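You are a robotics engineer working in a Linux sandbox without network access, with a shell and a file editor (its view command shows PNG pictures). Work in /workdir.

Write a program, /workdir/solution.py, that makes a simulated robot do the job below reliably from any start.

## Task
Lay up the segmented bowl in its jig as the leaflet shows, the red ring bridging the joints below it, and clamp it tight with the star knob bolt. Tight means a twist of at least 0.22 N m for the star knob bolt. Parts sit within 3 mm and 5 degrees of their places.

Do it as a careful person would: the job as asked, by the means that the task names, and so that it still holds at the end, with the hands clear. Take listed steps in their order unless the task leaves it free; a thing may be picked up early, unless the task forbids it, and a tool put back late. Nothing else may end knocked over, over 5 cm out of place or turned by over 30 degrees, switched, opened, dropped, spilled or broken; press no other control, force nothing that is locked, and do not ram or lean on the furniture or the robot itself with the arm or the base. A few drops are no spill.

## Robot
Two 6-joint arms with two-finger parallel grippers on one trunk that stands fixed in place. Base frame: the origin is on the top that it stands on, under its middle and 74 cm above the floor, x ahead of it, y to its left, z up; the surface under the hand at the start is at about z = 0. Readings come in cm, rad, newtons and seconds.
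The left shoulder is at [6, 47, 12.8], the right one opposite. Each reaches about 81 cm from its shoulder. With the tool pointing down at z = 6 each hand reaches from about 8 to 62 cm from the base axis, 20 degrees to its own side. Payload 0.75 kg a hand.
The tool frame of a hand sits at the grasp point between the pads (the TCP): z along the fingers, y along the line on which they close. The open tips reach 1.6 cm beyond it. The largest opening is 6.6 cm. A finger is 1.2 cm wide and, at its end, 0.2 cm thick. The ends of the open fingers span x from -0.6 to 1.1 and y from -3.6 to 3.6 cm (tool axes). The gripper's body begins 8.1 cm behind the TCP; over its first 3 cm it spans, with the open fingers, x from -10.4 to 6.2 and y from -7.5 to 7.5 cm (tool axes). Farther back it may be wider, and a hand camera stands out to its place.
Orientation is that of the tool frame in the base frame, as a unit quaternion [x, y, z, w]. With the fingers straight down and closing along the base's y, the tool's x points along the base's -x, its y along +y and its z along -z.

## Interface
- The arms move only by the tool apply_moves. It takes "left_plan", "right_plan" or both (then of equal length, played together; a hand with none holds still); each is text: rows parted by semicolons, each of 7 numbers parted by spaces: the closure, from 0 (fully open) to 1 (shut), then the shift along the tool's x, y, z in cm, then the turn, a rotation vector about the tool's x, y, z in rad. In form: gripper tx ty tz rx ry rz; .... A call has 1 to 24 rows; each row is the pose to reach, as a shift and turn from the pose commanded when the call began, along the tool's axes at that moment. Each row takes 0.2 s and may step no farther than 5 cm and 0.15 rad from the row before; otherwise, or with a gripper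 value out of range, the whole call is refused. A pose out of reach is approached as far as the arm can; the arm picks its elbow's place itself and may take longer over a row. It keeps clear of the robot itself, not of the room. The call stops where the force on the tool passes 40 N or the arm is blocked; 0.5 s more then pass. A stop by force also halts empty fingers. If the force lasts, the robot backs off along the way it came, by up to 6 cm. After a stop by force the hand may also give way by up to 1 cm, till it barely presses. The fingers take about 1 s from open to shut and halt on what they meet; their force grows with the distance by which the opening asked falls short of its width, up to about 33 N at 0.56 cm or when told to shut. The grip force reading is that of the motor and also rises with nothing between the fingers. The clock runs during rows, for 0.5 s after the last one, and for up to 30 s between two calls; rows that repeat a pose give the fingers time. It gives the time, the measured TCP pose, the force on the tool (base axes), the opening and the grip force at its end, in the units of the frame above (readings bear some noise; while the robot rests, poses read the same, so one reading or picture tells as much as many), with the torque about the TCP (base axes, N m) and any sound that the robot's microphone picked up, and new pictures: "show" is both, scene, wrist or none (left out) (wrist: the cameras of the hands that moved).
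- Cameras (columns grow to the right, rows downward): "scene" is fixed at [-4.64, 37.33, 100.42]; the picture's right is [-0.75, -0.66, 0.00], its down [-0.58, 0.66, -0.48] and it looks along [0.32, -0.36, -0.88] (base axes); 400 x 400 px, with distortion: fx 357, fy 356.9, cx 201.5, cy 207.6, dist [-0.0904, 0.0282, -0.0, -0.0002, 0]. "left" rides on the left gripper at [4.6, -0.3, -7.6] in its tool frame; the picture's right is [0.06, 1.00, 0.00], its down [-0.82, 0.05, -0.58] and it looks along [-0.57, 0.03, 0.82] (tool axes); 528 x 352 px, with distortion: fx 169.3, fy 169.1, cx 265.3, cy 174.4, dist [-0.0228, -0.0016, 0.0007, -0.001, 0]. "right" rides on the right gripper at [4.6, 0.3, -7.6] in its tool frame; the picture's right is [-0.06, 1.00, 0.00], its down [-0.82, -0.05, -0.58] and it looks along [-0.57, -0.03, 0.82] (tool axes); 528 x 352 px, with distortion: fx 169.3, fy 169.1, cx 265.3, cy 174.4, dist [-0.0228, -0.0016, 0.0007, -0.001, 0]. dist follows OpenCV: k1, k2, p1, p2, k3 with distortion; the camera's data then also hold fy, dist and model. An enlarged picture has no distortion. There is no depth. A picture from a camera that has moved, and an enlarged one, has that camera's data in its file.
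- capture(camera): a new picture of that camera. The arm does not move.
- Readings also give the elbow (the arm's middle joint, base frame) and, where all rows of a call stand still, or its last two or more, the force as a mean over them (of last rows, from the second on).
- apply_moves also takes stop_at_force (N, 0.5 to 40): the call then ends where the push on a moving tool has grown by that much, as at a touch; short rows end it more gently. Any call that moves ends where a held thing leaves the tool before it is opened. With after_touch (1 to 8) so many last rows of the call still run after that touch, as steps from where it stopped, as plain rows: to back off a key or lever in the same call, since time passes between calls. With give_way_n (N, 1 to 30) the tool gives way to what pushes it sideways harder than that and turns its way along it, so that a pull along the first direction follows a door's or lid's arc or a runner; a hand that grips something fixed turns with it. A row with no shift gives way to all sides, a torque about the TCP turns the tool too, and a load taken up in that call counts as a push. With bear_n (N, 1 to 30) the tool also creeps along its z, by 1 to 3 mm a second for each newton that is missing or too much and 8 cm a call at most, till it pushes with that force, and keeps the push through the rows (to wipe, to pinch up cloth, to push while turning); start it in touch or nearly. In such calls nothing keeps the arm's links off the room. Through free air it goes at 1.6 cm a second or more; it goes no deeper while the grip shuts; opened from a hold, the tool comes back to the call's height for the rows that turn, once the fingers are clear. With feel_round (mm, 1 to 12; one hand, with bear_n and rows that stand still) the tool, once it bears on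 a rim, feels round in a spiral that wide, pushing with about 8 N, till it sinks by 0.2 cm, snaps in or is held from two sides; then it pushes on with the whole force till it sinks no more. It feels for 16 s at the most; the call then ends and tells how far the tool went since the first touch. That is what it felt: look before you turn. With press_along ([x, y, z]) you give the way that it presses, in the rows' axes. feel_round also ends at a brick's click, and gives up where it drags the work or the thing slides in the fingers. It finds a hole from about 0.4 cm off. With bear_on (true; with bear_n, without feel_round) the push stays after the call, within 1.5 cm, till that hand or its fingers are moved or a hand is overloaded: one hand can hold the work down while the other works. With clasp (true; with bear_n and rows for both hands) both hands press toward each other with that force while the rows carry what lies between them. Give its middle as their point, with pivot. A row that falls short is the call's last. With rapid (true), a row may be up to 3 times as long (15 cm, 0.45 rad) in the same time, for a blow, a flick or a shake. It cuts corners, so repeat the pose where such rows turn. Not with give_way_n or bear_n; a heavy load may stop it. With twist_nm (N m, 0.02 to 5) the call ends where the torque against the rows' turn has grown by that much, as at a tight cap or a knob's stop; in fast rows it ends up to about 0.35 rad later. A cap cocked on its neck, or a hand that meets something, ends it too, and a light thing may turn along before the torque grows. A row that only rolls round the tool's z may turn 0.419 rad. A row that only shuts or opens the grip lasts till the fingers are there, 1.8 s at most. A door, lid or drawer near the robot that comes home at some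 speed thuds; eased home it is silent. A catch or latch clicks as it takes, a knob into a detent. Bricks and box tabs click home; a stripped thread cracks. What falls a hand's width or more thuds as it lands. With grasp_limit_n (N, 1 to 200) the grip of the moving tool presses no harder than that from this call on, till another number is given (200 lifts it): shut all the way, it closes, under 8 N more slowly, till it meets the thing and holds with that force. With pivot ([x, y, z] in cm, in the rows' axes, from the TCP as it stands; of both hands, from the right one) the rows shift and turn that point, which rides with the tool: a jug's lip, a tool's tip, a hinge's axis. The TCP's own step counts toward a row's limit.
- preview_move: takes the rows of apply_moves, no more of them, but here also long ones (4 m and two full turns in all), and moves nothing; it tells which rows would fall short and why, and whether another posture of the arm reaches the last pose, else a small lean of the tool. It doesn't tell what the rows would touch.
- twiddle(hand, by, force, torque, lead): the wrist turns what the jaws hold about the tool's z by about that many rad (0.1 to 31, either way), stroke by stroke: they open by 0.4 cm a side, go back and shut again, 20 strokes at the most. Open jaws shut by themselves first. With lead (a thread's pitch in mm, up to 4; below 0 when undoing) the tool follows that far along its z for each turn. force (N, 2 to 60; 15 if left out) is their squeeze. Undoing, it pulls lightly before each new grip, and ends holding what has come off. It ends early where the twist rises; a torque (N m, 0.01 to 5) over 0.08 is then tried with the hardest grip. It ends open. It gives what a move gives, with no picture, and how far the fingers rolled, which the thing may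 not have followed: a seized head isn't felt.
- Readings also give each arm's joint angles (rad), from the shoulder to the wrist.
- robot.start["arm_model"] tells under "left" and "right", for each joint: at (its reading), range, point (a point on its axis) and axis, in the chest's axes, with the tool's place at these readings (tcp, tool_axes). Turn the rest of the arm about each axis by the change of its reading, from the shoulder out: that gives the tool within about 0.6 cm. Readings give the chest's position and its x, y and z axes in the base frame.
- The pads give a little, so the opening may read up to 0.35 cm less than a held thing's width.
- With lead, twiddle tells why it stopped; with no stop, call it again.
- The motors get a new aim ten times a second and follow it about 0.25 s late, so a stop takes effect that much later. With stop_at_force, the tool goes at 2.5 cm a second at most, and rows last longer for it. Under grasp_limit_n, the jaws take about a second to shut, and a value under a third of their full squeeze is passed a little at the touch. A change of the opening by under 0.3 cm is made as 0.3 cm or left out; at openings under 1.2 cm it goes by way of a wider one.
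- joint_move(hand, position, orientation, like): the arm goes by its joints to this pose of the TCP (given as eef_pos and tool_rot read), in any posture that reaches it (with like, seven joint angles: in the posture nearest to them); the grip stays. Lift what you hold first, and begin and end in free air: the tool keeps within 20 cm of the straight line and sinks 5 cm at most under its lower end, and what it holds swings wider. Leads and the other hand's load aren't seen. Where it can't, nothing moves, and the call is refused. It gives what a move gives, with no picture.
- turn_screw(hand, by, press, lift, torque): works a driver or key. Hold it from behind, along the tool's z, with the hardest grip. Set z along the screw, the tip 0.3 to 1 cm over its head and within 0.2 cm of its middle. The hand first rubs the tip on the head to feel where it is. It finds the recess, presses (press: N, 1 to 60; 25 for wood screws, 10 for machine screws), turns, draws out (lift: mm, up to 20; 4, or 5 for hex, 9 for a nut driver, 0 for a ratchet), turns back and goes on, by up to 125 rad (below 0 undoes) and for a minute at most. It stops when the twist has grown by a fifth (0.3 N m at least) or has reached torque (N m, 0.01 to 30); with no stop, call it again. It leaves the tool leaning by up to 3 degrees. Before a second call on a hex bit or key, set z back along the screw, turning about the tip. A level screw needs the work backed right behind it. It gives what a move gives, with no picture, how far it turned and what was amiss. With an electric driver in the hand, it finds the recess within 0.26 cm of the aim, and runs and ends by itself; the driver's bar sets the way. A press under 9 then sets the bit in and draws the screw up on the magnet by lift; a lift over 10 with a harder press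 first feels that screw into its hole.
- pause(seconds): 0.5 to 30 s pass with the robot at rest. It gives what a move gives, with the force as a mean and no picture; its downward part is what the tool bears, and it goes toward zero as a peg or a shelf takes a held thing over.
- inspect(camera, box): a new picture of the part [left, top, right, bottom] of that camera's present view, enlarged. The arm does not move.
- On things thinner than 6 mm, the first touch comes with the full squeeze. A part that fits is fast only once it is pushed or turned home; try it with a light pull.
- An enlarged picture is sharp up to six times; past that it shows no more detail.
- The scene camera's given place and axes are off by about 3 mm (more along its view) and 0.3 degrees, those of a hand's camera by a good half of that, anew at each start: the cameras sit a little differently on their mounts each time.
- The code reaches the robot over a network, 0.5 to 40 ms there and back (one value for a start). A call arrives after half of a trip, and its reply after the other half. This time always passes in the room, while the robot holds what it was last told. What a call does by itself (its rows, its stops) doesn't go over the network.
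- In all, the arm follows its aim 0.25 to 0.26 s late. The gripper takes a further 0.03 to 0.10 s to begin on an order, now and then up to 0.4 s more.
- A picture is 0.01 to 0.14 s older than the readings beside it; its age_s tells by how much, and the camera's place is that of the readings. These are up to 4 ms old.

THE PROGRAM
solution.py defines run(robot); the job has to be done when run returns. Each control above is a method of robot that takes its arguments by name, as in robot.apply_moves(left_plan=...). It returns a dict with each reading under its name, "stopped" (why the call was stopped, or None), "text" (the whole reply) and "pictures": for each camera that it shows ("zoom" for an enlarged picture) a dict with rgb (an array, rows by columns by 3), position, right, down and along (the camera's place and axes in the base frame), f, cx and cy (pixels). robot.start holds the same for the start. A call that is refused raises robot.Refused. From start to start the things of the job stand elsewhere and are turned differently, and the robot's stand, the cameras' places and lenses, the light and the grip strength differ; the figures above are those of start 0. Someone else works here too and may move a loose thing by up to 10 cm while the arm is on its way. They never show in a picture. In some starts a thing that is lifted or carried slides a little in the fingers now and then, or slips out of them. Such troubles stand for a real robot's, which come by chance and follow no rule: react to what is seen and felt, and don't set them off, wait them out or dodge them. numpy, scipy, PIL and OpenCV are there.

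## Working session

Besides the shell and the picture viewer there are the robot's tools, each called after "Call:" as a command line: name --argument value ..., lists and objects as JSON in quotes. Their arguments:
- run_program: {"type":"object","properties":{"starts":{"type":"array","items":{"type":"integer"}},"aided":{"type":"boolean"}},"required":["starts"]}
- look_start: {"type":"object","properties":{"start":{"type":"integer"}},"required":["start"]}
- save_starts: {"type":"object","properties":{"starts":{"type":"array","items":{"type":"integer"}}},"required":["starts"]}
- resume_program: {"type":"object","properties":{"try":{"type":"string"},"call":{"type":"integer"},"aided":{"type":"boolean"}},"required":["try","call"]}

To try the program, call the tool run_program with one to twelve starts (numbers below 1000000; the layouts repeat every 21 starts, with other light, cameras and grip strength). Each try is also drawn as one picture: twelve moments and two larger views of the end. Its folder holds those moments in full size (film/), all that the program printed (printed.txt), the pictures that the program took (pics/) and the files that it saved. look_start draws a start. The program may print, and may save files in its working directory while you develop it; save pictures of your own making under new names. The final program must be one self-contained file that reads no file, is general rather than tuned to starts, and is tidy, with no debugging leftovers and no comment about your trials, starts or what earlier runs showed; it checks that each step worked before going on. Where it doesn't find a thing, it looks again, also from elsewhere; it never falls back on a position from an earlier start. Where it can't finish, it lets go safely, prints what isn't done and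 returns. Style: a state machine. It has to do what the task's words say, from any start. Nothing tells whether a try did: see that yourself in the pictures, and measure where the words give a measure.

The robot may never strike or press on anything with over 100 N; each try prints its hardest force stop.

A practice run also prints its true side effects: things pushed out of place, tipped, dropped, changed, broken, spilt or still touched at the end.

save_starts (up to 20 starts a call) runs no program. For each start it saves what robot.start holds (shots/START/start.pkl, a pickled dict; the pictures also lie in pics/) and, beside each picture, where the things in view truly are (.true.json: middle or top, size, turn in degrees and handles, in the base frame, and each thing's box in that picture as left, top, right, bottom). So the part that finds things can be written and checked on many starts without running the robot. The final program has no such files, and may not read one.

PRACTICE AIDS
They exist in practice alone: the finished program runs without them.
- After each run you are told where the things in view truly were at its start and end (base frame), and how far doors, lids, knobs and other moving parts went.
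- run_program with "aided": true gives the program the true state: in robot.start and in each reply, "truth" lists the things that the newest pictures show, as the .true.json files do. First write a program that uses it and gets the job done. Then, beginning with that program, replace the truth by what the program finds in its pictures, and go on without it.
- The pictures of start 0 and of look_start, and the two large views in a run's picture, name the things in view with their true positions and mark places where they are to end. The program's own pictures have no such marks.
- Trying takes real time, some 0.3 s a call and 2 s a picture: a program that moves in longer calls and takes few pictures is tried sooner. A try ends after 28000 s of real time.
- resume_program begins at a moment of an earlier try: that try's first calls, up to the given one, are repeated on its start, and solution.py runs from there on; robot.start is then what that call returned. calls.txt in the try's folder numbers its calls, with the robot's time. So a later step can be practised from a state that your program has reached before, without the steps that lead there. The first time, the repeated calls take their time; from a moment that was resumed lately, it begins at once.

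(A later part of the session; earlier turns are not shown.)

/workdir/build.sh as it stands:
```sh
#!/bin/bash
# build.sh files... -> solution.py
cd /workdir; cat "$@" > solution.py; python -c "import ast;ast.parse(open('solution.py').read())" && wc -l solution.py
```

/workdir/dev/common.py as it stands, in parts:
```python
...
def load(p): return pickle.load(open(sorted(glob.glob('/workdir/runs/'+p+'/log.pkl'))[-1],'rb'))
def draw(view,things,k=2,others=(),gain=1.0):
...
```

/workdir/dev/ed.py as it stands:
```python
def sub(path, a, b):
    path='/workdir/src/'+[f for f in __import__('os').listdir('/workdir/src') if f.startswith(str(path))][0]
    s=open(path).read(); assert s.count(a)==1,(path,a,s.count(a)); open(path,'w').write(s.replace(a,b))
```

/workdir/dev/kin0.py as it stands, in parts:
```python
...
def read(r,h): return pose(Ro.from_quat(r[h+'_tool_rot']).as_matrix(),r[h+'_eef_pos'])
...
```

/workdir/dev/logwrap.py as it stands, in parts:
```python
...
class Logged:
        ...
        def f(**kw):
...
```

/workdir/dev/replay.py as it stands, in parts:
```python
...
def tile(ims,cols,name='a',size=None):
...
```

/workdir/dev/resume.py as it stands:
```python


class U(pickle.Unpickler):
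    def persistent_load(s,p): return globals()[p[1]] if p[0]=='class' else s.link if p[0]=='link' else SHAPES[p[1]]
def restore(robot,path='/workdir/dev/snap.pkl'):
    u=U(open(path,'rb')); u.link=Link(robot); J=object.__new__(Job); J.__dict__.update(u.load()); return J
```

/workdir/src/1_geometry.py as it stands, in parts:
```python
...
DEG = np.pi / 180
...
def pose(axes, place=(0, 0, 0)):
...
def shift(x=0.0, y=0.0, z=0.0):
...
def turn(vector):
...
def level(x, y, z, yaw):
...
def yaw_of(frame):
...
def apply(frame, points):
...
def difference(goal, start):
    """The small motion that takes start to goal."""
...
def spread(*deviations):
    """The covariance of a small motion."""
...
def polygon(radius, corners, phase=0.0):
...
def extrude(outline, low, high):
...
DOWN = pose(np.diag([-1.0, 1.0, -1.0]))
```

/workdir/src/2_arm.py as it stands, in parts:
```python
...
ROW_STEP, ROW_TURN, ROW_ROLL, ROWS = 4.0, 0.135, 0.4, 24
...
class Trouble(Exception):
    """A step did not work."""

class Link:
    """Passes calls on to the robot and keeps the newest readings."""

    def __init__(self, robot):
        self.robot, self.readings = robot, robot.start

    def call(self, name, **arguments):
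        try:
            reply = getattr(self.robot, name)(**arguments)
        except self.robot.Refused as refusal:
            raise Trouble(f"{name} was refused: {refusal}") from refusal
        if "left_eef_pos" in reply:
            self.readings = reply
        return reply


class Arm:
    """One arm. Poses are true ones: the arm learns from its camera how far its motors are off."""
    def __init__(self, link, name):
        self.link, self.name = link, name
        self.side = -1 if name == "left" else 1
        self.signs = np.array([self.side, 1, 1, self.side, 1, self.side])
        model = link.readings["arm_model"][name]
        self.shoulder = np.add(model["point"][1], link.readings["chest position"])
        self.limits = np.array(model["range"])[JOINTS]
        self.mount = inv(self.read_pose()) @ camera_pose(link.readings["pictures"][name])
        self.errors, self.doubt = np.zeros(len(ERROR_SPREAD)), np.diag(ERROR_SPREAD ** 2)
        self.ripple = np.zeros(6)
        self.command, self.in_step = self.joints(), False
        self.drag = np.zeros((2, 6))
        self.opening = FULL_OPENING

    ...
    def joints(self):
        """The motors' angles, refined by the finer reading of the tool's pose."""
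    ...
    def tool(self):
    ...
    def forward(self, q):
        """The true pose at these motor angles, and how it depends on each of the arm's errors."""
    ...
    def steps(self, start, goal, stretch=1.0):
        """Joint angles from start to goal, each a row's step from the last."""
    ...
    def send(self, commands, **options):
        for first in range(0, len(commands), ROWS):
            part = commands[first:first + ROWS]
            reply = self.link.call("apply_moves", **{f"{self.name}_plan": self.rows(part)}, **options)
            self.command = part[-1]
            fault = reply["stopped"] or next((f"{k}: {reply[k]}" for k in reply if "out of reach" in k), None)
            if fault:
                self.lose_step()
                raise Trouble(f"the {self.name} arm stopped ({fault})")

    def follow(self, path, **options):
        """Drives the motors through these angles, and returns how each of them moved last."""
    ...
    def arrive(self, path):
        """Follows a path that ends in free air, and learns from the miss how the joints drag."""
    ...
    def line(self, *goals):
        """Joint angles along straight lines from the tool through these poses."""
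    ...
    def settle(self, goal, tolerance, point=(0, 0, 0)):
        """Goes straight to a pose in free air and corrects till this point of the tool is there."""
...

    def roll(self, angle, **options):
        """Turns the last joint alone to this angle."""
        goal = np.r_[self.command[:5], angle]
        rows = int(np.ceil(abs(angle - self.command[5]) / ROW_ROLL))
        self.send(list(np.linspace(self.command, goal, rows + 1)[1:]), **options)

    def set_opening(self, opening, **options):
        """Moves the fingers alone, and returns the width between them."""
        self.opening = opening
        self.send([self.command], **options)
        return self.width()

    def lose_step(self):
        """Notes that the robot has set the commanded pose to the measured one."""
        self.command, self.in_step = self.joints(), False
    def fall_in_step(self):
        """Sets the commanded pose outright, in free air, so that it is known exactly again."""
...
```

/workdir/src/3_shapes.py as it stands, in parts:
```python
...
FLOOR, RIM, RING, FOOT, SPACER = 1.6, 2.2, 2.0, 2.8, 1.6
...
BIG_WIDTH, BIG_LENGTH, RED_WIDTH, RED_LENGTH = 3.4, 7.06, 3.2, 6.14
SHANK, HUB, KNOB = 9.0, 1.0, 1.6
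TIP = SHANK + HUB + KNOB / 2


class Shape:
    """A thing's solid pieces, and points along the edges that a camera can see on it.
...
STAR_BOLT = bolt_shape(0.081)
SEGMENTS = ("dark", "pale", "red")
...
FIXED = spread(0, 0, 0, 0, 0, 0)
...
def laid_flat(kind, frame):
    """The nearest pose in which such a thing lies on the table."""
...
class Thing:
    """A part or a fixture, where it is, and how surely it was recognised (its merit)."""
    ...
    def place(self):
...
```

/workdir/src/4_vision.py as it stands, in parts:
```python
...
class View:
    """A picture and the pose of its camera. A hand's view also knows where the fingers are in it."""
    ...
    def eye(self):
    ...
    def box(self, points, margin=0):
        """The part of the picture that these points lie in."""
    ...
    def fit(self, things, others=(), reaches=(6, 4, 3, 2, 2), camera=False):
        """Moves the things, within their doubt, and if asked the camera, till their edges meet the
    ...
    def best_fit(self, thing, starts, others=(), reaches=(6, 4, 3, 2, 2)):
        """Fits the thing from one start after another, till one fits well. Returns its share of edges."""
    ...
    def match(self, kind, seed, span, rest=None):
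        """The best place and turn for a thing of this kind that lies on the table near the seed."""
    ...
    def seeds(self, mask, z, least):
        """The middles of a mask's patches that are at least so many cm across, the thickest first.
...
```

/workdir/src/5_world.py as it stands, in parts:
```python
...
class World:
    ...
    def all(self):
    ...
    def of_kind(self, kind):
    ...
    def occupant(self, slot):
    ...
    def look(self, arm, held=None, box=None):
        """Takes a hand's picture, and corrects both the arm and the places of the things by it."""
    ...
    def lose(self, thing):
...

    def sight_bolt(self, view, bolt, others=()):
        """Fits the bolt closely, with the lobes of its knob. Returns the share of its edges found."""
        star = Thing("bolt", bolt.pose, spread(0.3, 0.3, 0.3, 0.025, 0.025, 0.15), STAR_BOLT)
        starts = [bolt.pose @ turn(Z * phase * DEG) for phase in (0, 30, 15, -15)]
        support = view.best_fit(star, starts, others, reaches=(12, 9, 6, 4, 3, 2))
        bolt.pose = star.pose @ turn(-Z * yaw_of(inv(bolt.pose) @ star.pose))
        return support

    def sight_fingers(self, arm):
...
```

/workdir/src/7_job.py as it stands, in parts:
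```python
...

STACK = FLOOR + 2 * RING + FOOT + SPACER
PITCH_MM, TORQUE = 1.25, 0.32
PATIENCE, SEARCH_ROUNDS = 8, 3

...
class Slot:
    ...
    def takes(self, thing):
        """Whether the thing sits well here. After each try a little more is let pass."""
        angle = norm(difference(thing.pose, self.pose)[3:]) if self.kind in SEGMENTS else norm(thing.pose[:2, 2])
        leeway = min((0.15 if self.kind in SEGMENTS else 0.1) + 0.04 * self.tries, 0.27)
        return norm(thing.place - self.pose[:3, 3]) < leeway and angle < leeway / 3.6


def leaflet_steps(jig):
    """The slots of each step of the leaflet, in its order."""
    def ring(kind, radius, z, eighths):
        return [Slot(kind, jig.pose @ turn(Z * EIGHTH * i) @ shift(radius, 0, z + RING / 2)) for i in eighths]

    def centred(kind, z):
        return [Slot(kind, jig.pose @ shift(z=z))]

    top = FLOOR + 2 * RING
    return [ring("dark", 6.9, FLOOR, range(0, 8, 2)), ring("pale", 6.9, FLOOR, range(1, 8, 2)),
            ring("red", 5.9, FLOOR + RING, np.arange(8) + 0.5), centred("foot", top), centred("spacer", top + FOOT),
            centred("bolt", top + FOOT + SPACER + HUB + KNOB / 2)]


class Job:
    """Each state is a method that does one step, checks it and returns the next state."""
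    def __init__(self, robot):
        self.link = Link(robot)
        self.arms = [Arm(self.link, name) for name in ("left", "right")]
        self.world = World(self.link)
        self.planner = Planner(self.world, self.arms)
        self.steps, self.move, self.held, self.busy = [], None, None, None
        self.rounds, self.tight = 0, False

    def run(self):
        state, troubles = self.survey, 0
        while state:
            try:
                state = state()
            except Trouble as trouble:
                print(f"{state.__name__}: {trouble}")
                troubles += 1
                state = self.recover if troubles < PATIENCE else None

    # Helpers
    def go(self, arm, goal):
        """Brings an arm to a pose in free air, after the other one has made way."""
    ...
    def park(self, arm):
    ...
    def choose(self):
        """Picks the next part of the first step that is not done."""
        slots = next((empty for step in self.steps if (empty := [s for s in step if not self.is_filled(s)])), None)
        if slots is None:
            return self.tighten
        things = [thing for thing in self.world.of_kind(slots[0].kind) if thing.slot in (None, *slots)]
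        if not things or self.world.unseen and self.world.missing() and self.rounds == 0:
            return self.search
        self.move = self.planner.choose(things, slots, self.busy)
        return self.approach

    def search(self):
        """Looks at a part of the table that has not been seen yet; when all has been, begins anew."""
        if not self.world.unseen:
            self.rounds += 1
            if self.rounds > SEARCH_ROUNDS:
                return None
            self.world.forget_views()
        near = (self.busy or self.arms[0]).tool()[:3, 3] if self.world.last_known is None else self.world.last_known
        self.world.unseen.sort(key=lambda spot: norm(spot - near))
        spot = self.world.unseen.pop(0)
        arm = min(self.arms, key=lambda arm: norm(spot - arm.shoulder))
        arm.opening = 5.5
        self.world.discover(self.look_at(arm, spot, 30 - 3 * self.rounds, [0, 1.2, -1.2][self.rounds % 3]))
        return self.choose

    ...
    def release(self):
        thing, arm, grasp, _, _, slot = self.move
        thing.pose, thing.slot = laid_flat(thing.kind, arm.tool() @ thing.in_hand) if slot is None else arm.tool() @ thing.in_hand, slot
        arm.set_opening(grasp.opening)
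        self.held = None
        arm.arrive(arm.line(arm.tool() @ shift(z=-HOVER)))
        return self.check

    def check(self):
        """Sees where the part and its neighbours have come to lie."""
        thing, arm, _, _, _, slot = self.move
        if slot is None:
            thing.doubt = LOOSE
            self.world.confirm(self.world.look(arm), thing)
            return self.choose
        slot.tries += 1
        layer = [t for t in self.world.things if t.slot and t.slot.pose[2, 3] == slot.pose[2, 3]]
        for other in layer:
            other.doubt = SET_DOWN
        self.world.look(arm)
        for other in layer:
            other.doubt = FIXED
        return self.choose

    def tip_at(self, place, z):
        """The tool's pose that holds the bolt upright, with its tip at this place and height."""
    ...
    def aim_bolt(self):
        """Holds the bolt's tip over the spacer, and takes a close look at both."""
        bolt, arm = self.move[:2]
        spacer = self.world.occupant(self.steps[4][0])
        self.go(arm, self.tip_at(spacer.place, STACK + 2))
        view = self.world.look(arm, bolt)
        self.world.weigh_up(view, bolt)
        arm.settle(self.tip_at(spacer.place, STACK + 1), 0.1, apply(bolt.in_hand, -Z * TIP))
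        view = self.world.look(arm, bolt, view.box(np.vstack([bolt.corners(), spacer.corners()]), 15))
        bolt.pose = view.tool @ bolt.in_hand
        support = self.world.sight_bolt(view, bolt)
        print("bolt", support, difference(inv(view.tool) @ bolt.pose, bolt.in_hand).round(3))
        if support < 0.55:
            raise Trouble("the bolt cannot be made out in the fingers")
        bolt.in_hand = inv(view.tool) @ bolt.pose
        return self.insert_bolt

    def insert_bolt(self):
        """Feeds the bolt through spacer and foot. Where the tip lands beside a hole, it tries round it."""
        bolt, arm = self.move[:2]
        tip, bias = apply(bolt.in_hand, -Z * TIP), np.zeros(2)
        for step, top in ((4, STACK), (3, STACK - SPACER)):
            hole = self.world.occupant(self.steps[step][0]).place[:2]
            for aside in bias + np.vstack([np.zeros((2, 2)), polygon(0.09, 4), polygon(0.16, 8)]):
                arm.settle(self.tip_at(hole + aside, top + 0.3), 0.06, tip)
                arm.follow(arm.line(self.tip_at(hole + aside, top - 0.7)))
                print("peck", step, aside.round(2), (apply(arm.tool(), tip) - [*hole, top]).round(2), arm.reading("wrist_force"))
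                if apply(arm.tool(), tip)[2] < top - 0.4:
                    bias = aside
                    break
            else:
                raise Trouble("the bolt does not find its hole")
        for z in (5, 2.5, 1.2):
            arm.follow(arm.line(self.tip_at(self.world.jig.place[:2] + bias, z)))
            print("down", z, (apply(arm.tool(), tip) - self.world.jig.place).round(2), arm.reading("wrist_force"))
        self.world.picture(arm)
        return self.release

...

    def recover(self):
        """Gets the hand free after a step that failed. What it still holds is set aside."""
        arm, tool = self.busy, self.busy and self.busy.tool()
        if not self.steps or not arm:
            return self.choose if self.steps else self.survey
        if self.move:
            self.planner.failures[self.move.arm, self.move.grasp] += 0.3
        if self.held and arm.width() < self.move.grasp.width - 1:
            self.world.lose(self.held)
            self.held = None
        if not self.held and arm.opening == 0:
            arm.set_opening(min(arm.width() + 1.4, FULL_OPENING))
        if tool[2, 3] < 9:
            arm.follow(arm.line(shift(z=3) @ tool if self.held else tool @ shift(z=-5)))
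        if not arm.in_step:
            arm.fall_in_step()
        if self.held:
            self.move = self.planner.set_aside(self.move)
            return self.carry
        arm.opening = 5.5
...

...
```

View /workdir/runs/018_start0/film.png

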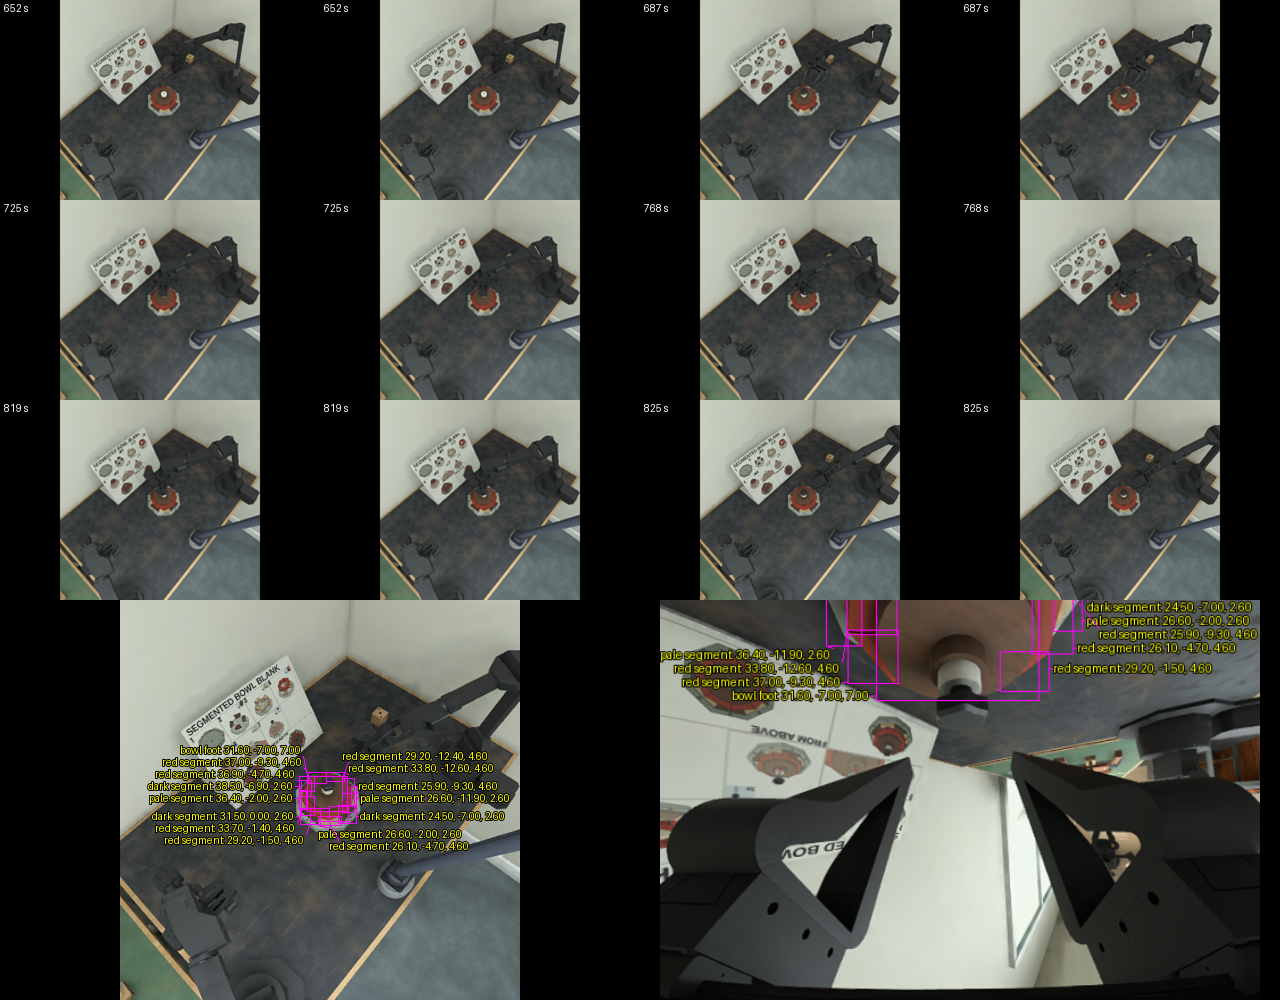

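```bash
cd /workdir/dev; python - <<'E'
from replay import *
L=pickle.load(open('../runs/018_start0/log.pkl','rb')); ims=[]
for i,(n,k,r) in enumerate(L):
    if n=='inspect':
        im=r['pictures']['zoom']['rgb']; im=np.uint8(255*(im/255)**.7); im=cv2.resize(im,None,fx=380/max(im.shape),fy=380/max(im.shape),interpolation=cv2.INTER_AREA); cv2.putText(im,f'{i} {k["box"]}',(3,16),0,.5,(255,255,0),1); ims.append(im)
print([(i,n[:2],r.get('time'),round(r['wall'][1]-r['wall'][0],1)) for i,(n,k,r) in list(enumerate(L))[1:] if 25<i<45 or i>70])
tile(ims,4,'b')
E
```

```text
[(26, 'in', None, 1.1), (27, 'ap', 693.4, 6.5), (28, 'ap', 694.6, 1.4), (29, 'ca', None, 1.0), (30, 'in', None, 1.2), (31, 'ap', 696.9, 2.4), (32, 'ap', 698.3, 1.7), (33, 'ap', 699.6, 1.6), (34, 'ap', 701.5, 2.6), (35, 'ap', 703.3, 3.7), (36, 'ap', 708.7, 10.3), (37, 'ap', 710.1, 2.1), (38, 'ap', 713.4, 4.1), (39, 'ap', 715.3, 2.4), (40, 'ap', 719.9, 7.6), (41, 'ap', 721.4, 2.1), (42, 'ap', 724.8, 4.1), (43, 'ap', 726.7, 2.9), (44, 'ap', 732.4, 9.5), (71, 'in', None, 1.0), (72, 'ap', 792.4, 1.6), (73, 'jo', 793.1, 0.9), (74, 'ap', 795.9, 2.5), (75, 'ca', None, 0.9), (76, 'in', None, 1.0), (77, 'ap', 798.2, 1.8), (78, 'ap', 799.6, 1.2), (79, 'ap', 800.9, 1.2), (80, 'ap', 802.3, 1.2), (81, 'ap', 803.6, 1.2), (82, 'tw', 818.7, 34.3), (83, 'ca', None, 1.2), (84, 'in', None, 1.0), (85, 'ap', 821.0, 1.7), (86, 'jo', 821.8, 0.7), (87, 'ap', 824.8, 2.8), (88, 'ca', None, 0.9), (89, 'in', None, 1.0)]
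```

View /workdir/v/b.png

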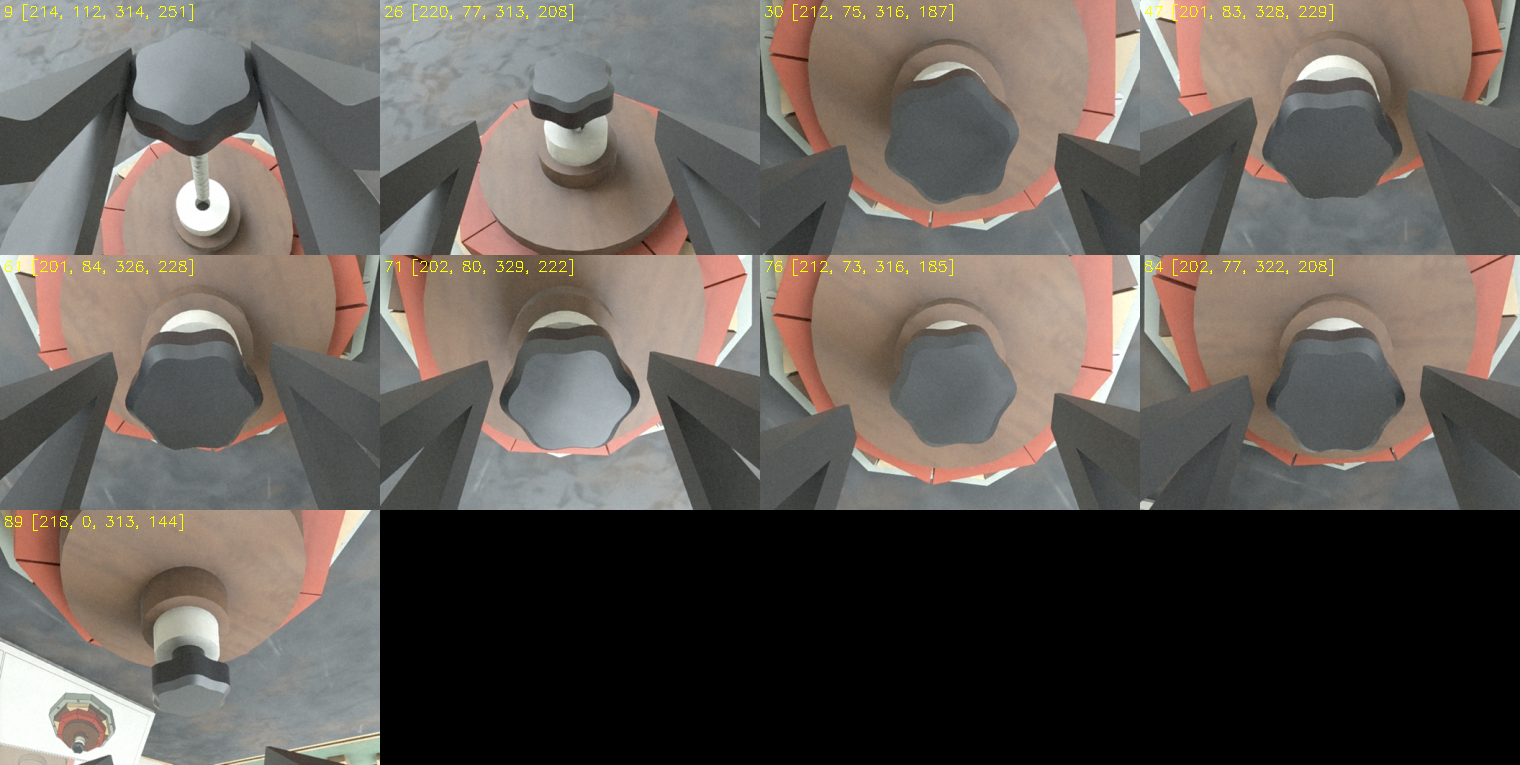

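```bash
cd /workdir/dev; cat > t31.py <<'E'
from common import *
import pickle
exec(open('resume.py').read())
L=load('018_start0')
class F:
    Refused=KeyError; start=L[0][2]
J=restore(F()); t,a,g,src,target,slot=J.move; W=J.world; ims=[]
W.things.remove(t)
for i in (26,30,47,61,71,76,84,89):
    J.link.readings=L[i-2][2]
    W.picture=lambda arm=None,box=None: View(L[i-1][2]['pictures']['right'],a)
    v=W.look(a)
    W.picture=lambda arm=None,box=None: View(L[i][2]['pictures']['zoom'],a)
    v=W.look(a)
    best=[]; t0=time.time()
    for z in np.arange(11.1,12.7,.3):
      for ph in (0,15,30,45):
        s=Thing('bolt',level(*W.jig.place[:2],z,ph*DEG),spread(.1,.1,.3,.01,.01,.15),STAR_BOLT)
        sup=v.fit([s],[k for k in W.things if k.slot and k.kind in('foot','spacer')],reaches=(12,9,6,4,3,2))[0]; best.append((sup,len(best),s))
    best.sort(reverse=True)
    sup,_,s=best[0]; print(i,round(sup,2),s.place-W.jig.place,(yaw_of(s.pose)/DEG%60).round(1),[(round(b[0],2).item(),b[2].place[2].round(2).item()) for b in best[1:12:2]],round(time.time()-t0,1))
    im=draw(v,[s],1,[k for k in W.things if k.slot and k.kind in('foot','spacer')],gain=1.5); ims.append(cv2.resize(im,None,fx=380/im.shape[1],fy=380/im.shape[1]) if i not in(26,89) else im)
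tile([ims[0],ims[-1]],2,size=1.3)
E
python t31.py
```

```text
26 0.89 [ 0.02 -0.01 12.24] 40.1 [(0.89, 12.25), (0.89, 12.25), (0.89, 12.23), (0.45, 11.6), (0.44, 11.55), (0.41, 11.76)] 0.2
30 0.81 [ 0.06 -0.01 12.21] 39.8 [(0.53, 12.51), (0.42, 12.6), (0.38, 12.29), (0.37, 11.5), (0.35, 12.15), (0.34, 12.7)] 0.2
47 0.96 [ 0.05 -0.03 11.95] 53.9 [(0.96, 11.95), (0.96, 11.95), (0.94, 11.95), (0.38, 11.28), (0.37, 11.15), (0.37, 12.57)] 0.2
61 0.95 [ 0.06 -0.04 11.61] 54.3 [(0.95, 11.61), (0.95, 11.61), (0.53, 11.89), (0.45, 11.98), (0.41, 12.15), (0.38, 11.92)] 0.2
71 0.98 [ 0.04 -0.02 11.48] 29.1 [(0.98, 11.48), (0.56, 11.78), (0.52, 11.54), (0.49, 12.34), (0.45, 11.67), (0.4, 11.73)] 0.2
76 0.91 [ 0.06 -0.02 11.45] 29.2 [(0.9, 11.45), (0.66, 11.81), (0.41, 12.56), (0.38, 11.23), (0.37, 11.95), (0.34, 11.44)] 0.2
84 0.91 [ 0.08 -0.03 11.47] 51.1 [(0.91, 11.47), (0.91, 11.47), (0.47, 12.11), (0.42, 11.84), (0.42, 12.26), (0.41, 11.4)] 0.2
89 0.95 [ 0.05 -0.01 11.48] 50.9 [(0.93, 11.48), (0.93, 11.48), (0.45, 11.14), (0.44, 12.56), (0.42, 11.09), (0.41, 11.45)] 0.2
```

View /workdir/v/a.png

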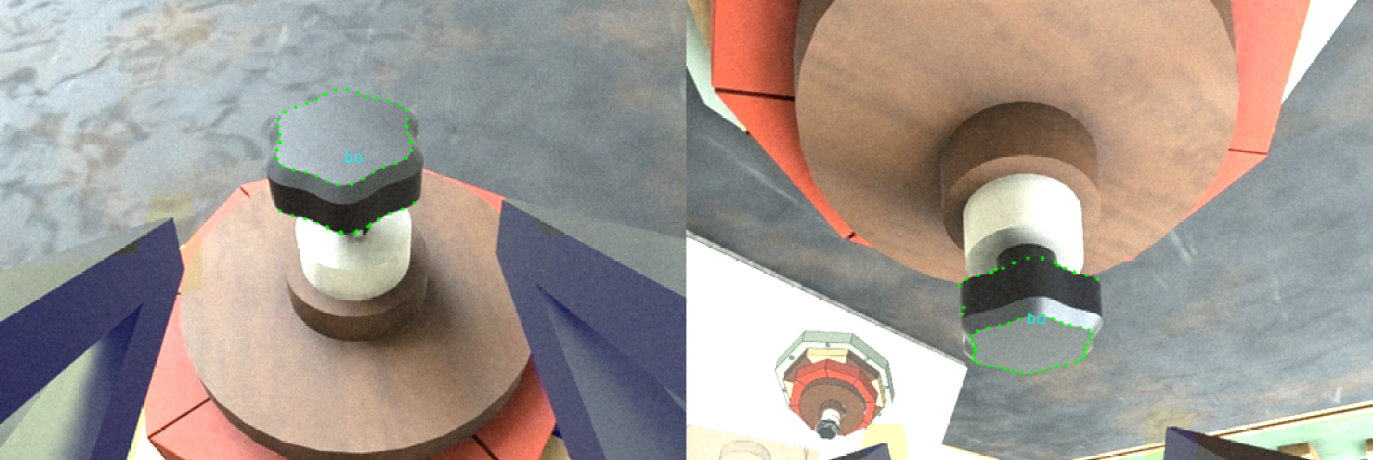

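```bash
cd /workdir/dev
cat t24.py; python - <<'E'
from common import *
for s in range(20):
    st=pickle.load(open(f'../shots/{s}/start.pkl','rb'))
    class R: Refused=KeyError; start=st
    L=Link(R); arms=[Arm(L,n) for n in('left','right')]; v=View(st['pictures']['scene'])
    ground = v.ground(np.dstack(np.meshgrid(*map(np.arange, v.size))), RIM)
    near = (abs(ground[..., 0] - 30) < 22) & (abs(ground[..., 1]) < 35)
    bright = np.uint8(near & (v.light > np.median(v.light[near]) + 0.6))
    m,j=max((v.match("jig", seed, 7) for seed in v.seeds(bright, RIM, 4)),key=lambda f:f[0])
    print(s,round(m,2),j.place[:2],[round(norm((j.place-a.shoulder)[:2]),1).item() for a in arms],arms[0].shoulder,arms[1].shoulder)
E
```

```text
# offline planner check on all saved layouts (true part places, jig from the start picture)
from common import *
from sim import Sim
for s in map(int,sys.argv[1:]):
    R=Sim(s); J=Job(R); W=J.world
    v=W.find_jig()
    if v is None: print(s,'no jig'); continue
    W.things=truth(s); J.steps=leaflet_steps(W.jig); t0=time.time(); out=[]; worst=0
    for t in W.things: t.merit=1
    try:
      while True:
        st=J.choose()
        if st!=J.approach:
            if st==J.search:
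                step=next(p for p in J.steps if not all(map(J.is_filled,p))); 
                if step[0].kind in('spacer','bolt','foot'): break
                for sl in step:
                    if not J.is_filled(sl): t=Thing(sl.kind,sl.pose); t.slot=sl; W.things.append(t); out.append('?')
                continue
            break
        m=J.move; J.busy=m.arm; lean=np.arccos(-(m.source@inv(m.grasp.in_hand))[2,2])/DEG
        out.append(f"{m.thing.kind[0]}{m.arm.name[0].upper()}{lean:.0f}"+('' if m.slot else f"{m.grasp.use[:2] if m.grasp.use=='slide' else ''}*{m.thing.place[0]:.0f},{m.thing.place[1]:.0f}>{m.target[0,3]:.0f},{m.target[1,3]:.0f}")); m.thing.pose=m.target; m.thing.slot=m.slot
        if len(out)>40: break
    except Trouble as e: out.append(str(e))
    print(s,W.jig.place[:2].round(),round(time.time()-t0),' '.join(out))
    if 'brought' in out[-1]:
        P=J.planner; sl=[x for p in J.steps for x in p if not J.is_filled(x)][0]; t=[t for t in W.of_kind(sl.kind) if not t.slot][0]; print(t.place,[(a.name,round(np.sqrt(g.cost)*40),round(c,1)) for (a,g),(c,_) in P.picks(t).items()],sl.pose[:3,3],[(a.name,round(np.sqrt(g.cost)*40),round(c,1)) for (a,g),(c,_) in P.seats(sl).items()])
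0 0.99 [31.68 -7.2 ] [60.0, 47.3] [ 6.   47.02 12.8 ] [  6.   -46.98  12.8 ]
1 0.7 [32.06 -7.77] [60.7, 47.1] [ 5.99 47.01 12.8 ] [  5.99 -46.99  12.8 ]
2 0.99 [31.48 -6.63] [59.4, 47.7] [ 6.  47.  12.8] [  6.  -47.   12.8]
3 0.96 [31.48 -6.95] [59.7, 47.5] [ 5.99 47.   12.81] [  5.99 -47.    12.81]
4 0.92 [26.43 -3.19] [54.2, 48.4] [ 5.99 46.99 12.81] [  5.99 -47.01  12.81]
5 0.99 [32.35 -9.2 ] [62.1, 46.1] [ 6.01 46.99 12.83] [  6.01 -47.01  12.83]
6 0.99 [32.37 -8.71] [61.6, 46.5] [ 5.99 46.98 12.8 ] [  5.99 -47.02  12.8 ]
7 0.99 [27.32  3.18] [48.7, 54.5] [ 5.99 47.   12.81] [  5.99 -47.    12.81]
8 0.75 [32.11 -6.48] [59.5, 48.2] [ 5.99 46.99 12.8 ] [  5.99 -47.01  12.8 ]
9 0.76 [32.14  4.5 ] [49.9, 57.7] [ 6.01 47.01 12.79] [  6.01 -46.99  12.79]
10 0.74 [32.22  2.66] [51.5, 56.2] [ 5.99 46.99 12.8 ] [  5.99 -47.01  12.8 ]
11 0.51 [32.2   3.08] [51.1, 56.5] [ 6.01 46.98 12.8 ] [  6.01 -47.02  12.8 ]
12 0.93 [32.89 -3.2 ] [56.9, 51.4] [ 6.   46.99 12.79] [  6.   -47.01  12.79]
13 0.99 [31.97  2.86] [51.2, 56.2] [ 6.01 47.01 12.8 ] [  6.01 -46.99  12.8 ]
14 0.78 [31.47 -6.05] [58.8, 48.2] [ 6.01 47.   12.8 ] [  6.01 -47.    12.8 ]
15 0.94 [31.81 -8.33] [61.1, 46.5] [ 6.01 47.01 12.81] [  6.01 -46.99  12.81]
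16 0.98 [31.46 -7.03] [59.7, 47.4] [ 5.98 47.   12.81] [  5.98 -47.    12.81]
17 0.99 [32.1   3.86] [50.4, 57.2] [ 6.   46.99 12.8 ] [  6.   -47.01  12.8 ]
18 0.99 [31.92  1.66] [52.2, 55.1] [ 6.02 47.01 12.8 ] [  6.02 -46.99  12.8 ]
19 0.96 [31.7  -7.14] [59.9, 47.4] [ 5.99 47.   12.8 ] [  5.99 -47.    12.8 ]
```

```bash
cd /workdir; python - <<'E'
import sys; sys.path.insert(0,'dev')
from ed import sub
sub(3,"SHANK, HUB, KNOB = 9.0, 1.0, 1.6","SHANK, HUB, KNOB = 9.33, 0.67, 1.6")
sub(2,'''class Link:''','''class Stopped(Trouble):
    """A move ended early."""


class Link:''')
sub(2,'raise Trouble(f"the {self.name} arm stopped ({fault})")','raise Stopped(f"the {self.name} arm stopped ({fault})")')
sub(2,'''    def roll(self, angle, **options):
        """Turns the last joint alone to this angle."""
        goal = np.r_[self.command[:5], angle]
        rows = int(np.ceil(abs(angle - self.command[5]) / ROW_ROLL))
        self.send(list(np.linspace(self.command, goal, rows + 1)[1:]), **options)
''','''    def roll(self, angle, **options):
        """Turns the last joint alone to this angle, and tells whether it got there."""
        rows = 1 + int(abs(angle - self.command[5]) / ROW_ROLL)
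        try:
            self.send(list(np.linspace(self.command, np.r_[self.command[:5], angle], rows + 1)[1:]), **options)
        except Stopped:
            return False
        return True

    def roll_centre(self):
        """The point of the tool that stays in place while the hand rolls."""
        q = self.joints()
        return (inv(self.forward(q)[0]) @ self.forward(q + np.eye(6)[5] * np.pi)[0])[:3, 3] / 2
''')
sub(5,'''    def sight_bolt(self, view, bolt, others=()):
        """Fits the bolt closely, with the lobes of its knob. Returns the share of its edges found."""
        star = Thing("bolt", bolt.pose, spread(0.3, 0.3, 0.3, 0.025, 0.025, 0.15), STAR_BOLT)
        starts = [bolt.pose @ turn(Z * phase * DEG) for phase in (0, 30, 15, -15)]
        support = view.best_fit(star, starts, others, reaches=(12, 9, 6, 4, 3, 2))
        bolt.pose = star.pose @ turn(-Z * yaw_of(inv(bolt.pose) @ star.pose))
        return support
''','''    def sight_bolt(self, view, bolt, starts):
        """Fits the upright bolt closely, with the lobes of its knob. Tells whether it was found."""
        star = Thing("bolt", bolt.pose, spread(0.2, 0.2, 0.3, 0.02, 0.02, 0.15), STAR_BOLT)
        starts = [start @ turn(Z * phase * DEG) for start in starts for phase in range(0, 60, 10)]
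        found = view.best_fit(star, starts, self.of_kind("foot") + self.of_kind("spacer"), (12, 9, 6, 4, 3, 2)) > 0.68
        if found:
            bolt.pose = star.pose @ turn(-Z * yaw_of(inv(bolt.pose) @ star.pose))
        return found

    def sight_knob(self, arm, bolt):
        """Finds how high the bolt stands in the stack. Tells whether it stands there at all."""
        view = self.look(arm)
        view = self.look(arm, box=view.box(apply(self.jig.pose, extrude(polygon(3.5, 8), STACK - 1, STACK + 4)), 15))
        return self.sight_bolt(view, bolt, [self.jig.pose @ shift(z=CLAMPED + z) for z in np.arange(-0.1, 1.3, 0.22)])
''')
sub(3,"TIP = SHANK + HUB + KNOB / 2\n","TIP = SHANK + HUB + KNOB / 2\nSTACK = FLOOR + 2 * RING + FOOT + SPACER\nCLAMPED = STACK + HUB + KNOB / 2\n")
s=open('src/7_job.py').read()
s=s.replace('''STACK = FLOOR + 2 * RING + FOOT + SPACER
PITCH_MM, TORQUE = 1.25, 0.32
PATIENCE, SEARCH_ROUNDS = 8, 3''','''PITCH, STROKE, TORQUE = 0.125, 5.4, 0.36
PATIENCE, SEARCH_ROUNDS = 12, 3''')
s=s.replace('centred("bolt", top + FOOT + SPACER + HUB + KNOB / 2)]','centred("bolt", CLAMPED)]')
s=s.replace('''        angle = norm(difference(thing.pose, self.pose)[3:]) if self.kind in SEGMENTS else norm(thing.pose[:2, 2])
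        leeway = min((0.15 if self.kind in SEGMENTS else 0.1) + 0.04 * self.tries, 0.27)
        return norm(thing.place - self.pose[:3, 3]) < leeway and angle < leeway / 3.6
''','''        return self.kind == "bolt" or self.miss(thing) < min(0.15 + 0.04 * self.tries, 0.27)

    def miss(self, thing):
        """How far the thing is off, where 5 degrees count like 3 mm."""
        angle = norm(difference(thing.pose, self.pose)[3:]) if self.kind in SEGMENTS else norm(thing.pose[:2, 2])
        return max(norm(thing.place - self.pose[:3, 3]), angle * 0.3 / (5 * DEG))
''')
s=s.replace("self.rounds, self.tight = 0, False","self.rounds, self.tight = 0, False")
s=s.replace('''state = self.recover if troubles < PATIENCE else None
''','''state = self.recover if troubles < PATIENCE else self.finish if state != self.finish else None
        for step in self.steps:
            for slot in step:
                thing = self.world.occupant(slot)
                if thing is None or slot.miss(thing) > 0.3:
                    print(f"Not done: the {slot.kind} part at {slot.pose[:3, 3].round(1)} is not in its place.")
        print("The bowl is clamped." if self.tight else "Not done: the bolt is not tight.")
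''')
s=s.replace('''            return self.tighten
        things''','''            return self.finish if self.tight else self.reach_knob
        things''')
s=s.replace('''            if self.rounds > SEARCH_ROUNDS:
                return None''','''            if self.rounds > SEARCH_ROUNDS:
                return self.finish''')
s=s.replace('''        thing.pose, thing.slot = laid_flat(thing.kind, arm.tool() @ thing.in_hand) if slot is None else arm.tool() @ thing.in_hand, slot
''','''        thing.pose, thing.slot = arm.tool() @ thing.in_hand, slot
        if slot is None:
            thing.pose = laid_flat(thing.kind, thing.pose)
''')
s=s.replace('''        slot.tries += 1
        layer =''','''        slot.tries += 1
        if slot.kind == "bolt":
            thing.doubt = FIXED
            if not self.world.sight_knob(arm, thing):
                self.world.lose(thing)
            return self.choose
        layer =''')
a=s.index("        bolt.pose = view.tool @ bolt.in_hand\n"); b=s.index("        bolt.in_hand = inv(view.tool) @ bolt.pose")
s=s[:a]+'''        if not self.world.sight_bolt(view, bolt, [view.tool @ bolt.in_hand @ shift(z=z) for z in (0, 0.3, -0.3)]):
            raise Trouble("the bolt cannot be made out in the fingers")
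'''+s[b:]
import re
s=re.sub(r' +print\("(peck|down)".*\n','',s)
a=s.index("        for z in (5, 2.5, 1.2):"); b=s.index("    def recover(self)")
s=s[:a]+'''        for z in (5, 2.5, FLOOR - 0.4):
            arm.follow(arm.line(self.tip_at(self.world.jig.place[:2] + bias, z)))
        if apply(arm.tool(), tip)[2] > FLOOR + 1:
            raise Trouble("the bolt does not go down to its nut")
        return self.release

    def reach_knob(self):
        """Sees how high the knob stands, and brings the nearer hand round it, the wrist on its axis."""
        bolt, centre = self.world.occupant(self.steps[-1][0]), self.world.jig.place
        arm = min(self.arms, key=lambda arm: norm(centre - arm.shoulder))
        arm.opening, self.move = 5.4, None
        grip = level(*centre[:2], CLAMPED + 0.8, np.arctan2(*(centre - arm.shoulder)[1::-1])) @ DOWN
        self.go(arm, shift(z=3.5) @ grip)
        if not self.world.sight_knob(arm, bolt):
            raise Trouble("the knob cannot be made out")
        grip[:2, 3] = bolt.place[:2]
        arm.settle(grip @ shift(*-arm.roll_centre()), 0.1)
        return self.screw if bolt.place[2] > CLAMPED + 0.1 else self.tighten

    def screw(self):
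        """Runs the bolt down in long strokes and a light grip, till it resists."""
        arm, bolt = self.busy, self.world.occupant(self.steps[-1][0])
        for _ in range(2 + int((bolt.place[2] - CLAMPED) / PITCH * 2 * np.pi / STROKE)):
            if not arm.roll(-STROKE / 2) or abs(arm.set_opening(0, grasp_limit_n=8) - 3.75) > 0.6:
                raise Trouble("the fingers do not get hold of the knob")
            runs = arm.roll(STROKE / 2, twist_nm=0.1)
            arm.set_opening(5.4)
            if not runs:
                break
        self.leave_knob()
        return self.reach_knob

    def tighten(self):
        arm = self.busy
        reply = self.link.call("twiddle", hand=arm.name, by=6, force=15, torque=TORQUE, lead=10 * PITCH)
        arm.lose_step()
        self.tight = "torque asked" in (reply["stopped"] or "")
        self.leave_knob()
        if not self.tight:
            raise Trouble(f"the bolt is not tight yet ({reply['stopped']})")
        return self.choose

    def leave_knob(self):
        self.busy.arrive(self.busy.line(shift(z=3.5) @ self.busy.tool()))
        self.busy.fall_in_step()

    def finish(self):
        """Takes the hands clear."""
        if self.busy:
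            self.park(self.busy)

'''+s[b:]
open('src/7_job.py','w').write(s)
E
./build.sh src/*.py dev/logwrap.py; cd dev; python t24.py 1 2 3 4 5 7 8 9 10
```

```text
1695 solution.py
1 [32. -8.] 3 dR0 dR0 dL0 dL24 pR0 pR0 pL12 pL12 rL0 rL12 rR12 rR12 rR0 rR24 rL24 rR24sl*8,-31>11,-28 rR12
2 [31. -6.] 4 dR0 dR24 dR24 dL32sl*6,23>6,23 dL36*6,23>38,9 dL0 pL0 pR0 pR0 pR24 rR0 rR12 rR12 rR0 rR12 rL0 rR0 rR12
3 [31. -6.] 4 dL0 dL12 dR12 dR12 pR0 pR12 pR12 pL12 rL0 rL12 rL12 rR12 rR0 rR0 rL24 rR32sl*8,-33>10,-30 rR24
4 [27. -3.] 4 dR0 dR12 dR0 dL12 pL0 pL0 pR12 pR24sl*7,-32>13,-29 pR0 rR0 rL0 rL0 rL12 rL36 rR36 rL32sl*10,8>10,8 rL24 rR24sl*7,-23>7,-23 rR24*7,-23>26,-18 rR0
5 [32. -8.] 4 dR12 dR12 dR12 dR16sl*7,-26>10,-26 dR12 pR0 pR12 pL0 pL12 rL12 rL0 rR12 rR0 rR12 rR12 rR0 rL12
7 [27.  3.] 5 dR0 dR12 dL12 dL32sl*3,18>9,18 dL24*9,18>17,15 dL0 pL0 pL12 pR12 pR24sl*7,-24>7,-24 pR24 rR12 rR12 rL0 rL0 rL0 rR12 rR24 rL24sl*11,7>11,7 rL24*11,7>23,18 rL0
8 [32. -7.] 3 dR0 dR0 dR0 dL0 pL0 pR0 pR0 pL12 rL0 rL0 rL0 rR0 rR12 rR12 rR16sl*14,-12>14,-12 rR12 rL16sl*13,11>13,11 rL24
9 [32.  4.] 3 dR0 dR0 dL0 dL12 pL0 pL0 pR0 pL36 rL0 rL12 rL0 rL12 rR0 rR12 rR0 rR24
10 [32.  3.] 3 dR0 dR12 dR12 dL12 pL0 pL0 pR0 pR0 rR0 rR12 rR0 rR12 rL0 rL0 rL0 rL12
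```

```bash
cd /workdir; python - <<'E'
import sys; sys.path.insert(0,'dev')
from ed import sub
sub(7,'''        if not self.world.sight_knob(arm, bolt):
            raise Trouble("the knob cannot be made out")
''','''        if not self.world.sight_knob(arm, bolt):
            raise Trouble("the knob cannot be made out")
        self.knob_heights.append(bolt.place[2])
        if len(self.knob_heights) > 3 and np.ptp(self.knob_heights[-3:]) < 0.05:
            self.knob_heights.clear()
            raise Trouble("the bolt does not go down")
''')
sub(7,"self.rounds, self.tight = 0, False","self.rounds, self.knob_heights, self.tight = 0, [], False")
E
./build.sh src/*.py dev/logwrap.py
```

```text
1699 solution.py
```

Call:
run_program --starts '[7]'

```text
start 7: the program did not end by itself; ended at 21739 s after 9102 calls; force stops 0; side effects: none; picture: runs/019_start7/film.png
truly, at the start (base frame, cm): dark segment middle [3.3, 17.5, 1.0], turned -162.0 degrees; pale segment middle [7.0, -24.0, 1.0], turned -174.0 degrees; dark segment middle [11.0, 26.2, 1.0], turned 80.0 degrees; pale segment middle [26.3, 22.9, 1.0], turned 23.0 degrees; dark segment middle [31.2, -25.9, 1.0], turned -160.0 degrees; pale segment middle [21.4, 39.8, 1.0], turned 19.0 degrees; dark segment middle [41.7, -23.1, 1.0], turned 70.0 degrees; pale segment middle [31.9, -43.8, 1.0], turned -170.0 degrees; red segment middle [22.2, -30.0, 1.0], turned -14.0 degrees; red segment middle [37.0, 15.5, 1.0], turned -55.0 degrees; red segment middle [10.9, 7.0, 1.0], turned -13.0 degrees; red segment middle [40.1, -5.0, 1.0], turned -53.0 degrees; red segment middle [47.1, 35.5, 1.0], turned -78.0 degrees; red segment middle [19.5, -39.6, 1.0], turned -47.0 degrees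; red segment middle [10.8, -11.3, 1.0], turned 77.0 degrees; red segment middle [36.9, 23.2, 1.0], turned -89.0 degrees
truly, at the end (base frame, cm): dark segment middle [3.3, 17.5, 1.0], turned -162.0 degrees; pale segment middle [7.0, -24.0, 1.0], turned -174.0 degrees; dark segment middle [26.4, 10.0, 2.6], turned 90.0 degrees; pale segment middle [26.3, 22.9, 1.0], turned 23.0 degrees; dark segment middle [33.4, 3.0, 2.6], turned 0.0 degrees; pale segment middle [21.4, 39.8, 1.0], turned 19.0 degrees; dark segment middle [41.7, -23.1, 1.0], turned 70.0 degrees; pale segment middle [31.9, -43.8, 1.0], turned -170.0 degrees; red segment middle [22.2, -30.0, 1.0], turned -14.0 degrees; red segment middle [37.0, 15.5, 1.0], turned -55.0 degrees; red segment middle [10.9, 7.0, 1.0], turned -13.0 degrees; red segment middle [40.1, -5.0, 1.0], turned -53.0 degrees; red segment middle [47.1, 35.5, 1.0], turned -78.0 degrees; red segment middle [19.5, -39.6, 1.0], turned -47.0 degrees; red segment middle [10.8, -11.3, 1.0], turned 77.0 degrees; red segment middle [36.9, 23.2, 1.0], turned -89.0 degrees
```

```bash
cd /workdir/runs/019_start7; ls -la . | head -20; ls pics | wc -l; cat printed.txt | head; sed -n '60,110p' calls.txt; tail -8 calls.txt; df -h /workdir | tail -1
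```

```text
total 1548
drwxr-xr-x  4 agent agent   4096 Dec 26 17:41 .
drwxr-xr-x 27 agent agent   4096 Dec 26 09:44 ..
-rw-r--r--  1 agent agent 221754 Jan  1  1970 calls.txt
drwxr-xr-x  2 agent agent   4096 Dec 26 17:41 film
-rw-r--r--  1 agent agent 957004 Jan  1  1970 film.png
drwxr-xr-x  2 agent agent 299008 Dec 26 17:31 pics
-rw-r--r--  1 agent agent      0 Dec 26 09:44 printed.txt
-rw-r--r--  1 agent agent  82994 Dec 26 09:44 solution.py
9086
60 106.6 s apply_moves
61 106.6 s capture
62 111.4 s apply_moves
63 111.4 s capture
64 116.2 s apply_moves
65 116.2 s capture
66 120.9 s apply_moves
67 120.9 s capture
68 125.6 s apply_moves
69 125.7 s capture
70 130.3 s apply_moves
71 130.4 s capture
72 135.1 s apply_moves
73 135.2 s capture
74 139.9 s apply_moves
75 139.9 s capture
76 144.6 s apply_moves
77 144.7 s capture
78 149.4 s apply_moves
79 149.4 s capture
80 154.2 s apply_moves
81 154.2 s capture
82 158.9 s apply_moves
83 159.0 s capture
84 163.7 s apply_moves
85 163.7 s capture
86 168.4 s apply_moves
87 168.5 s capture
88 173.2 s apply_moves
89 173.2 s capture
90 178.0 s apply_moves
91 178.0 s capture
92 182.8 s apply_moves
93 182.8 s capture
94 187.6 s apply_moves
95 187.6 s capture
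96 192.4 s apply_moves
97 192.5 s capture
98 197.2 s apply_moves
99 197.2 s capture
100 202.0 s apply_moves
101 202.0 s capture
102 206.7 s apply_moves
103 206.8 s capture
104 211.5 s apply_moves
105 211.5 s capture
106 216.3 s apply_moves
107 216.3 s capture
108 221.2 s apply_moves
109 221.2 s capture
110 225.9 s apply_moves
9095 21720.0 s capture
9096 21724.7 s apply_moves
9097 21724.7 s capture
9098 21729.6 s apply_moves
9099 21729.6 s capture
9100 21734.2 s apply_moves
9101 21734.3 s capture
9102 21739.1 s apply_moves
/dev/vda        252G  3.2G   78G   4% /
```

```bash
cd /workdir
cd runs/019_start7; sed -n '25,62p' calls.txt | tr '\n' ';'; ls pics | head -80 | tr '\n' ' '; cd pics; ls | awk -F_ '$1+0>120' | xargs rm -f; ls | wc -l
```

```text
25 45.1 s apply_moves;26 45.1 s capture;27 50.7 s apply_moves;28 50.7 s capture;29 51.0 s inspect;30 55.9 s apply_moves;31 59.0 s apply_moves;32 59.0 s capture;33 61.4 s apply_moves;34 61.4 s capture;35 63.8 s apply_moves;36 63.8 s capture;37 66.6 s apply_moves;38 66.6 s capture;39 69.3 s apply_moves;40 69.4 s capture;41 72.6 s apply_moves;42 72.7 s capture;43 75.7 s apply_moves;44 75.7 s capture;45 78.6 s apply_moves;46 78.6 s capture;47 81.3 s apply_moves;48 81.4 s capture;49 85.2 s apply_moves;50 89.0 s apply_moves;51 89.0 s capture;52 91.5 s apply_moves;53 91.5 s capture;54 93.9 s apply_moves;55 94.0 s capture;56 96.3 s apply_moves;57 96.3 s capture;58 101.9 s apply_moves;59 101.9 s capture;60 106.6 s apply_moves;61 106.6 s capture;62 111.4 s apply_moves;000_left.json 000_left.png 000_right.json 000_right.png 000_scene.json 000_scene.png 006_scene.json 006_scene.png 007_zoom.json 007_zoom.png 008_zoom.json 008_zoom.png 009_zoom.json 009_zoom.png 010_zoom.json 010_zoom.png 011_zoom.json 011_zoom.png 012_zoom.json 012_zoom.png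 013_zoom.json 013_zoom.png 015_zoom.json 015_zoom.png 016_zoom.json 016_zoom.png 019_left.json 019_left.png 022_left.json 022_left.png 025_left.json 025_left.png 026_zoom.json 026_zoom.png 030_right.json 030_right.png 033_right.json 033_right.png 036_right.json 036_right.png 037_zoom.json 037_zoom.png 041_left.json 041_left.png 044_left.json 044_left.png 046_left.json 046_left.png 049_left.json 049_left.png 051_left.json 051_left.png 054_left.json 054_left.png 056_left.json 056_left.png 059_left.json 059_left.png 061_left.json 061_left.png 065_right.json 065_right.png 068_right.json 068_right.png 070_right.json 070_right.png 072_right.json 072_right.png 075_right.json 075_right.png 077_right.json 077_right.png 080_right.json 080_right.png 082_right.json 082_right.png 085_right.json 085_right.png 087_right.json 087_right.png 106
```

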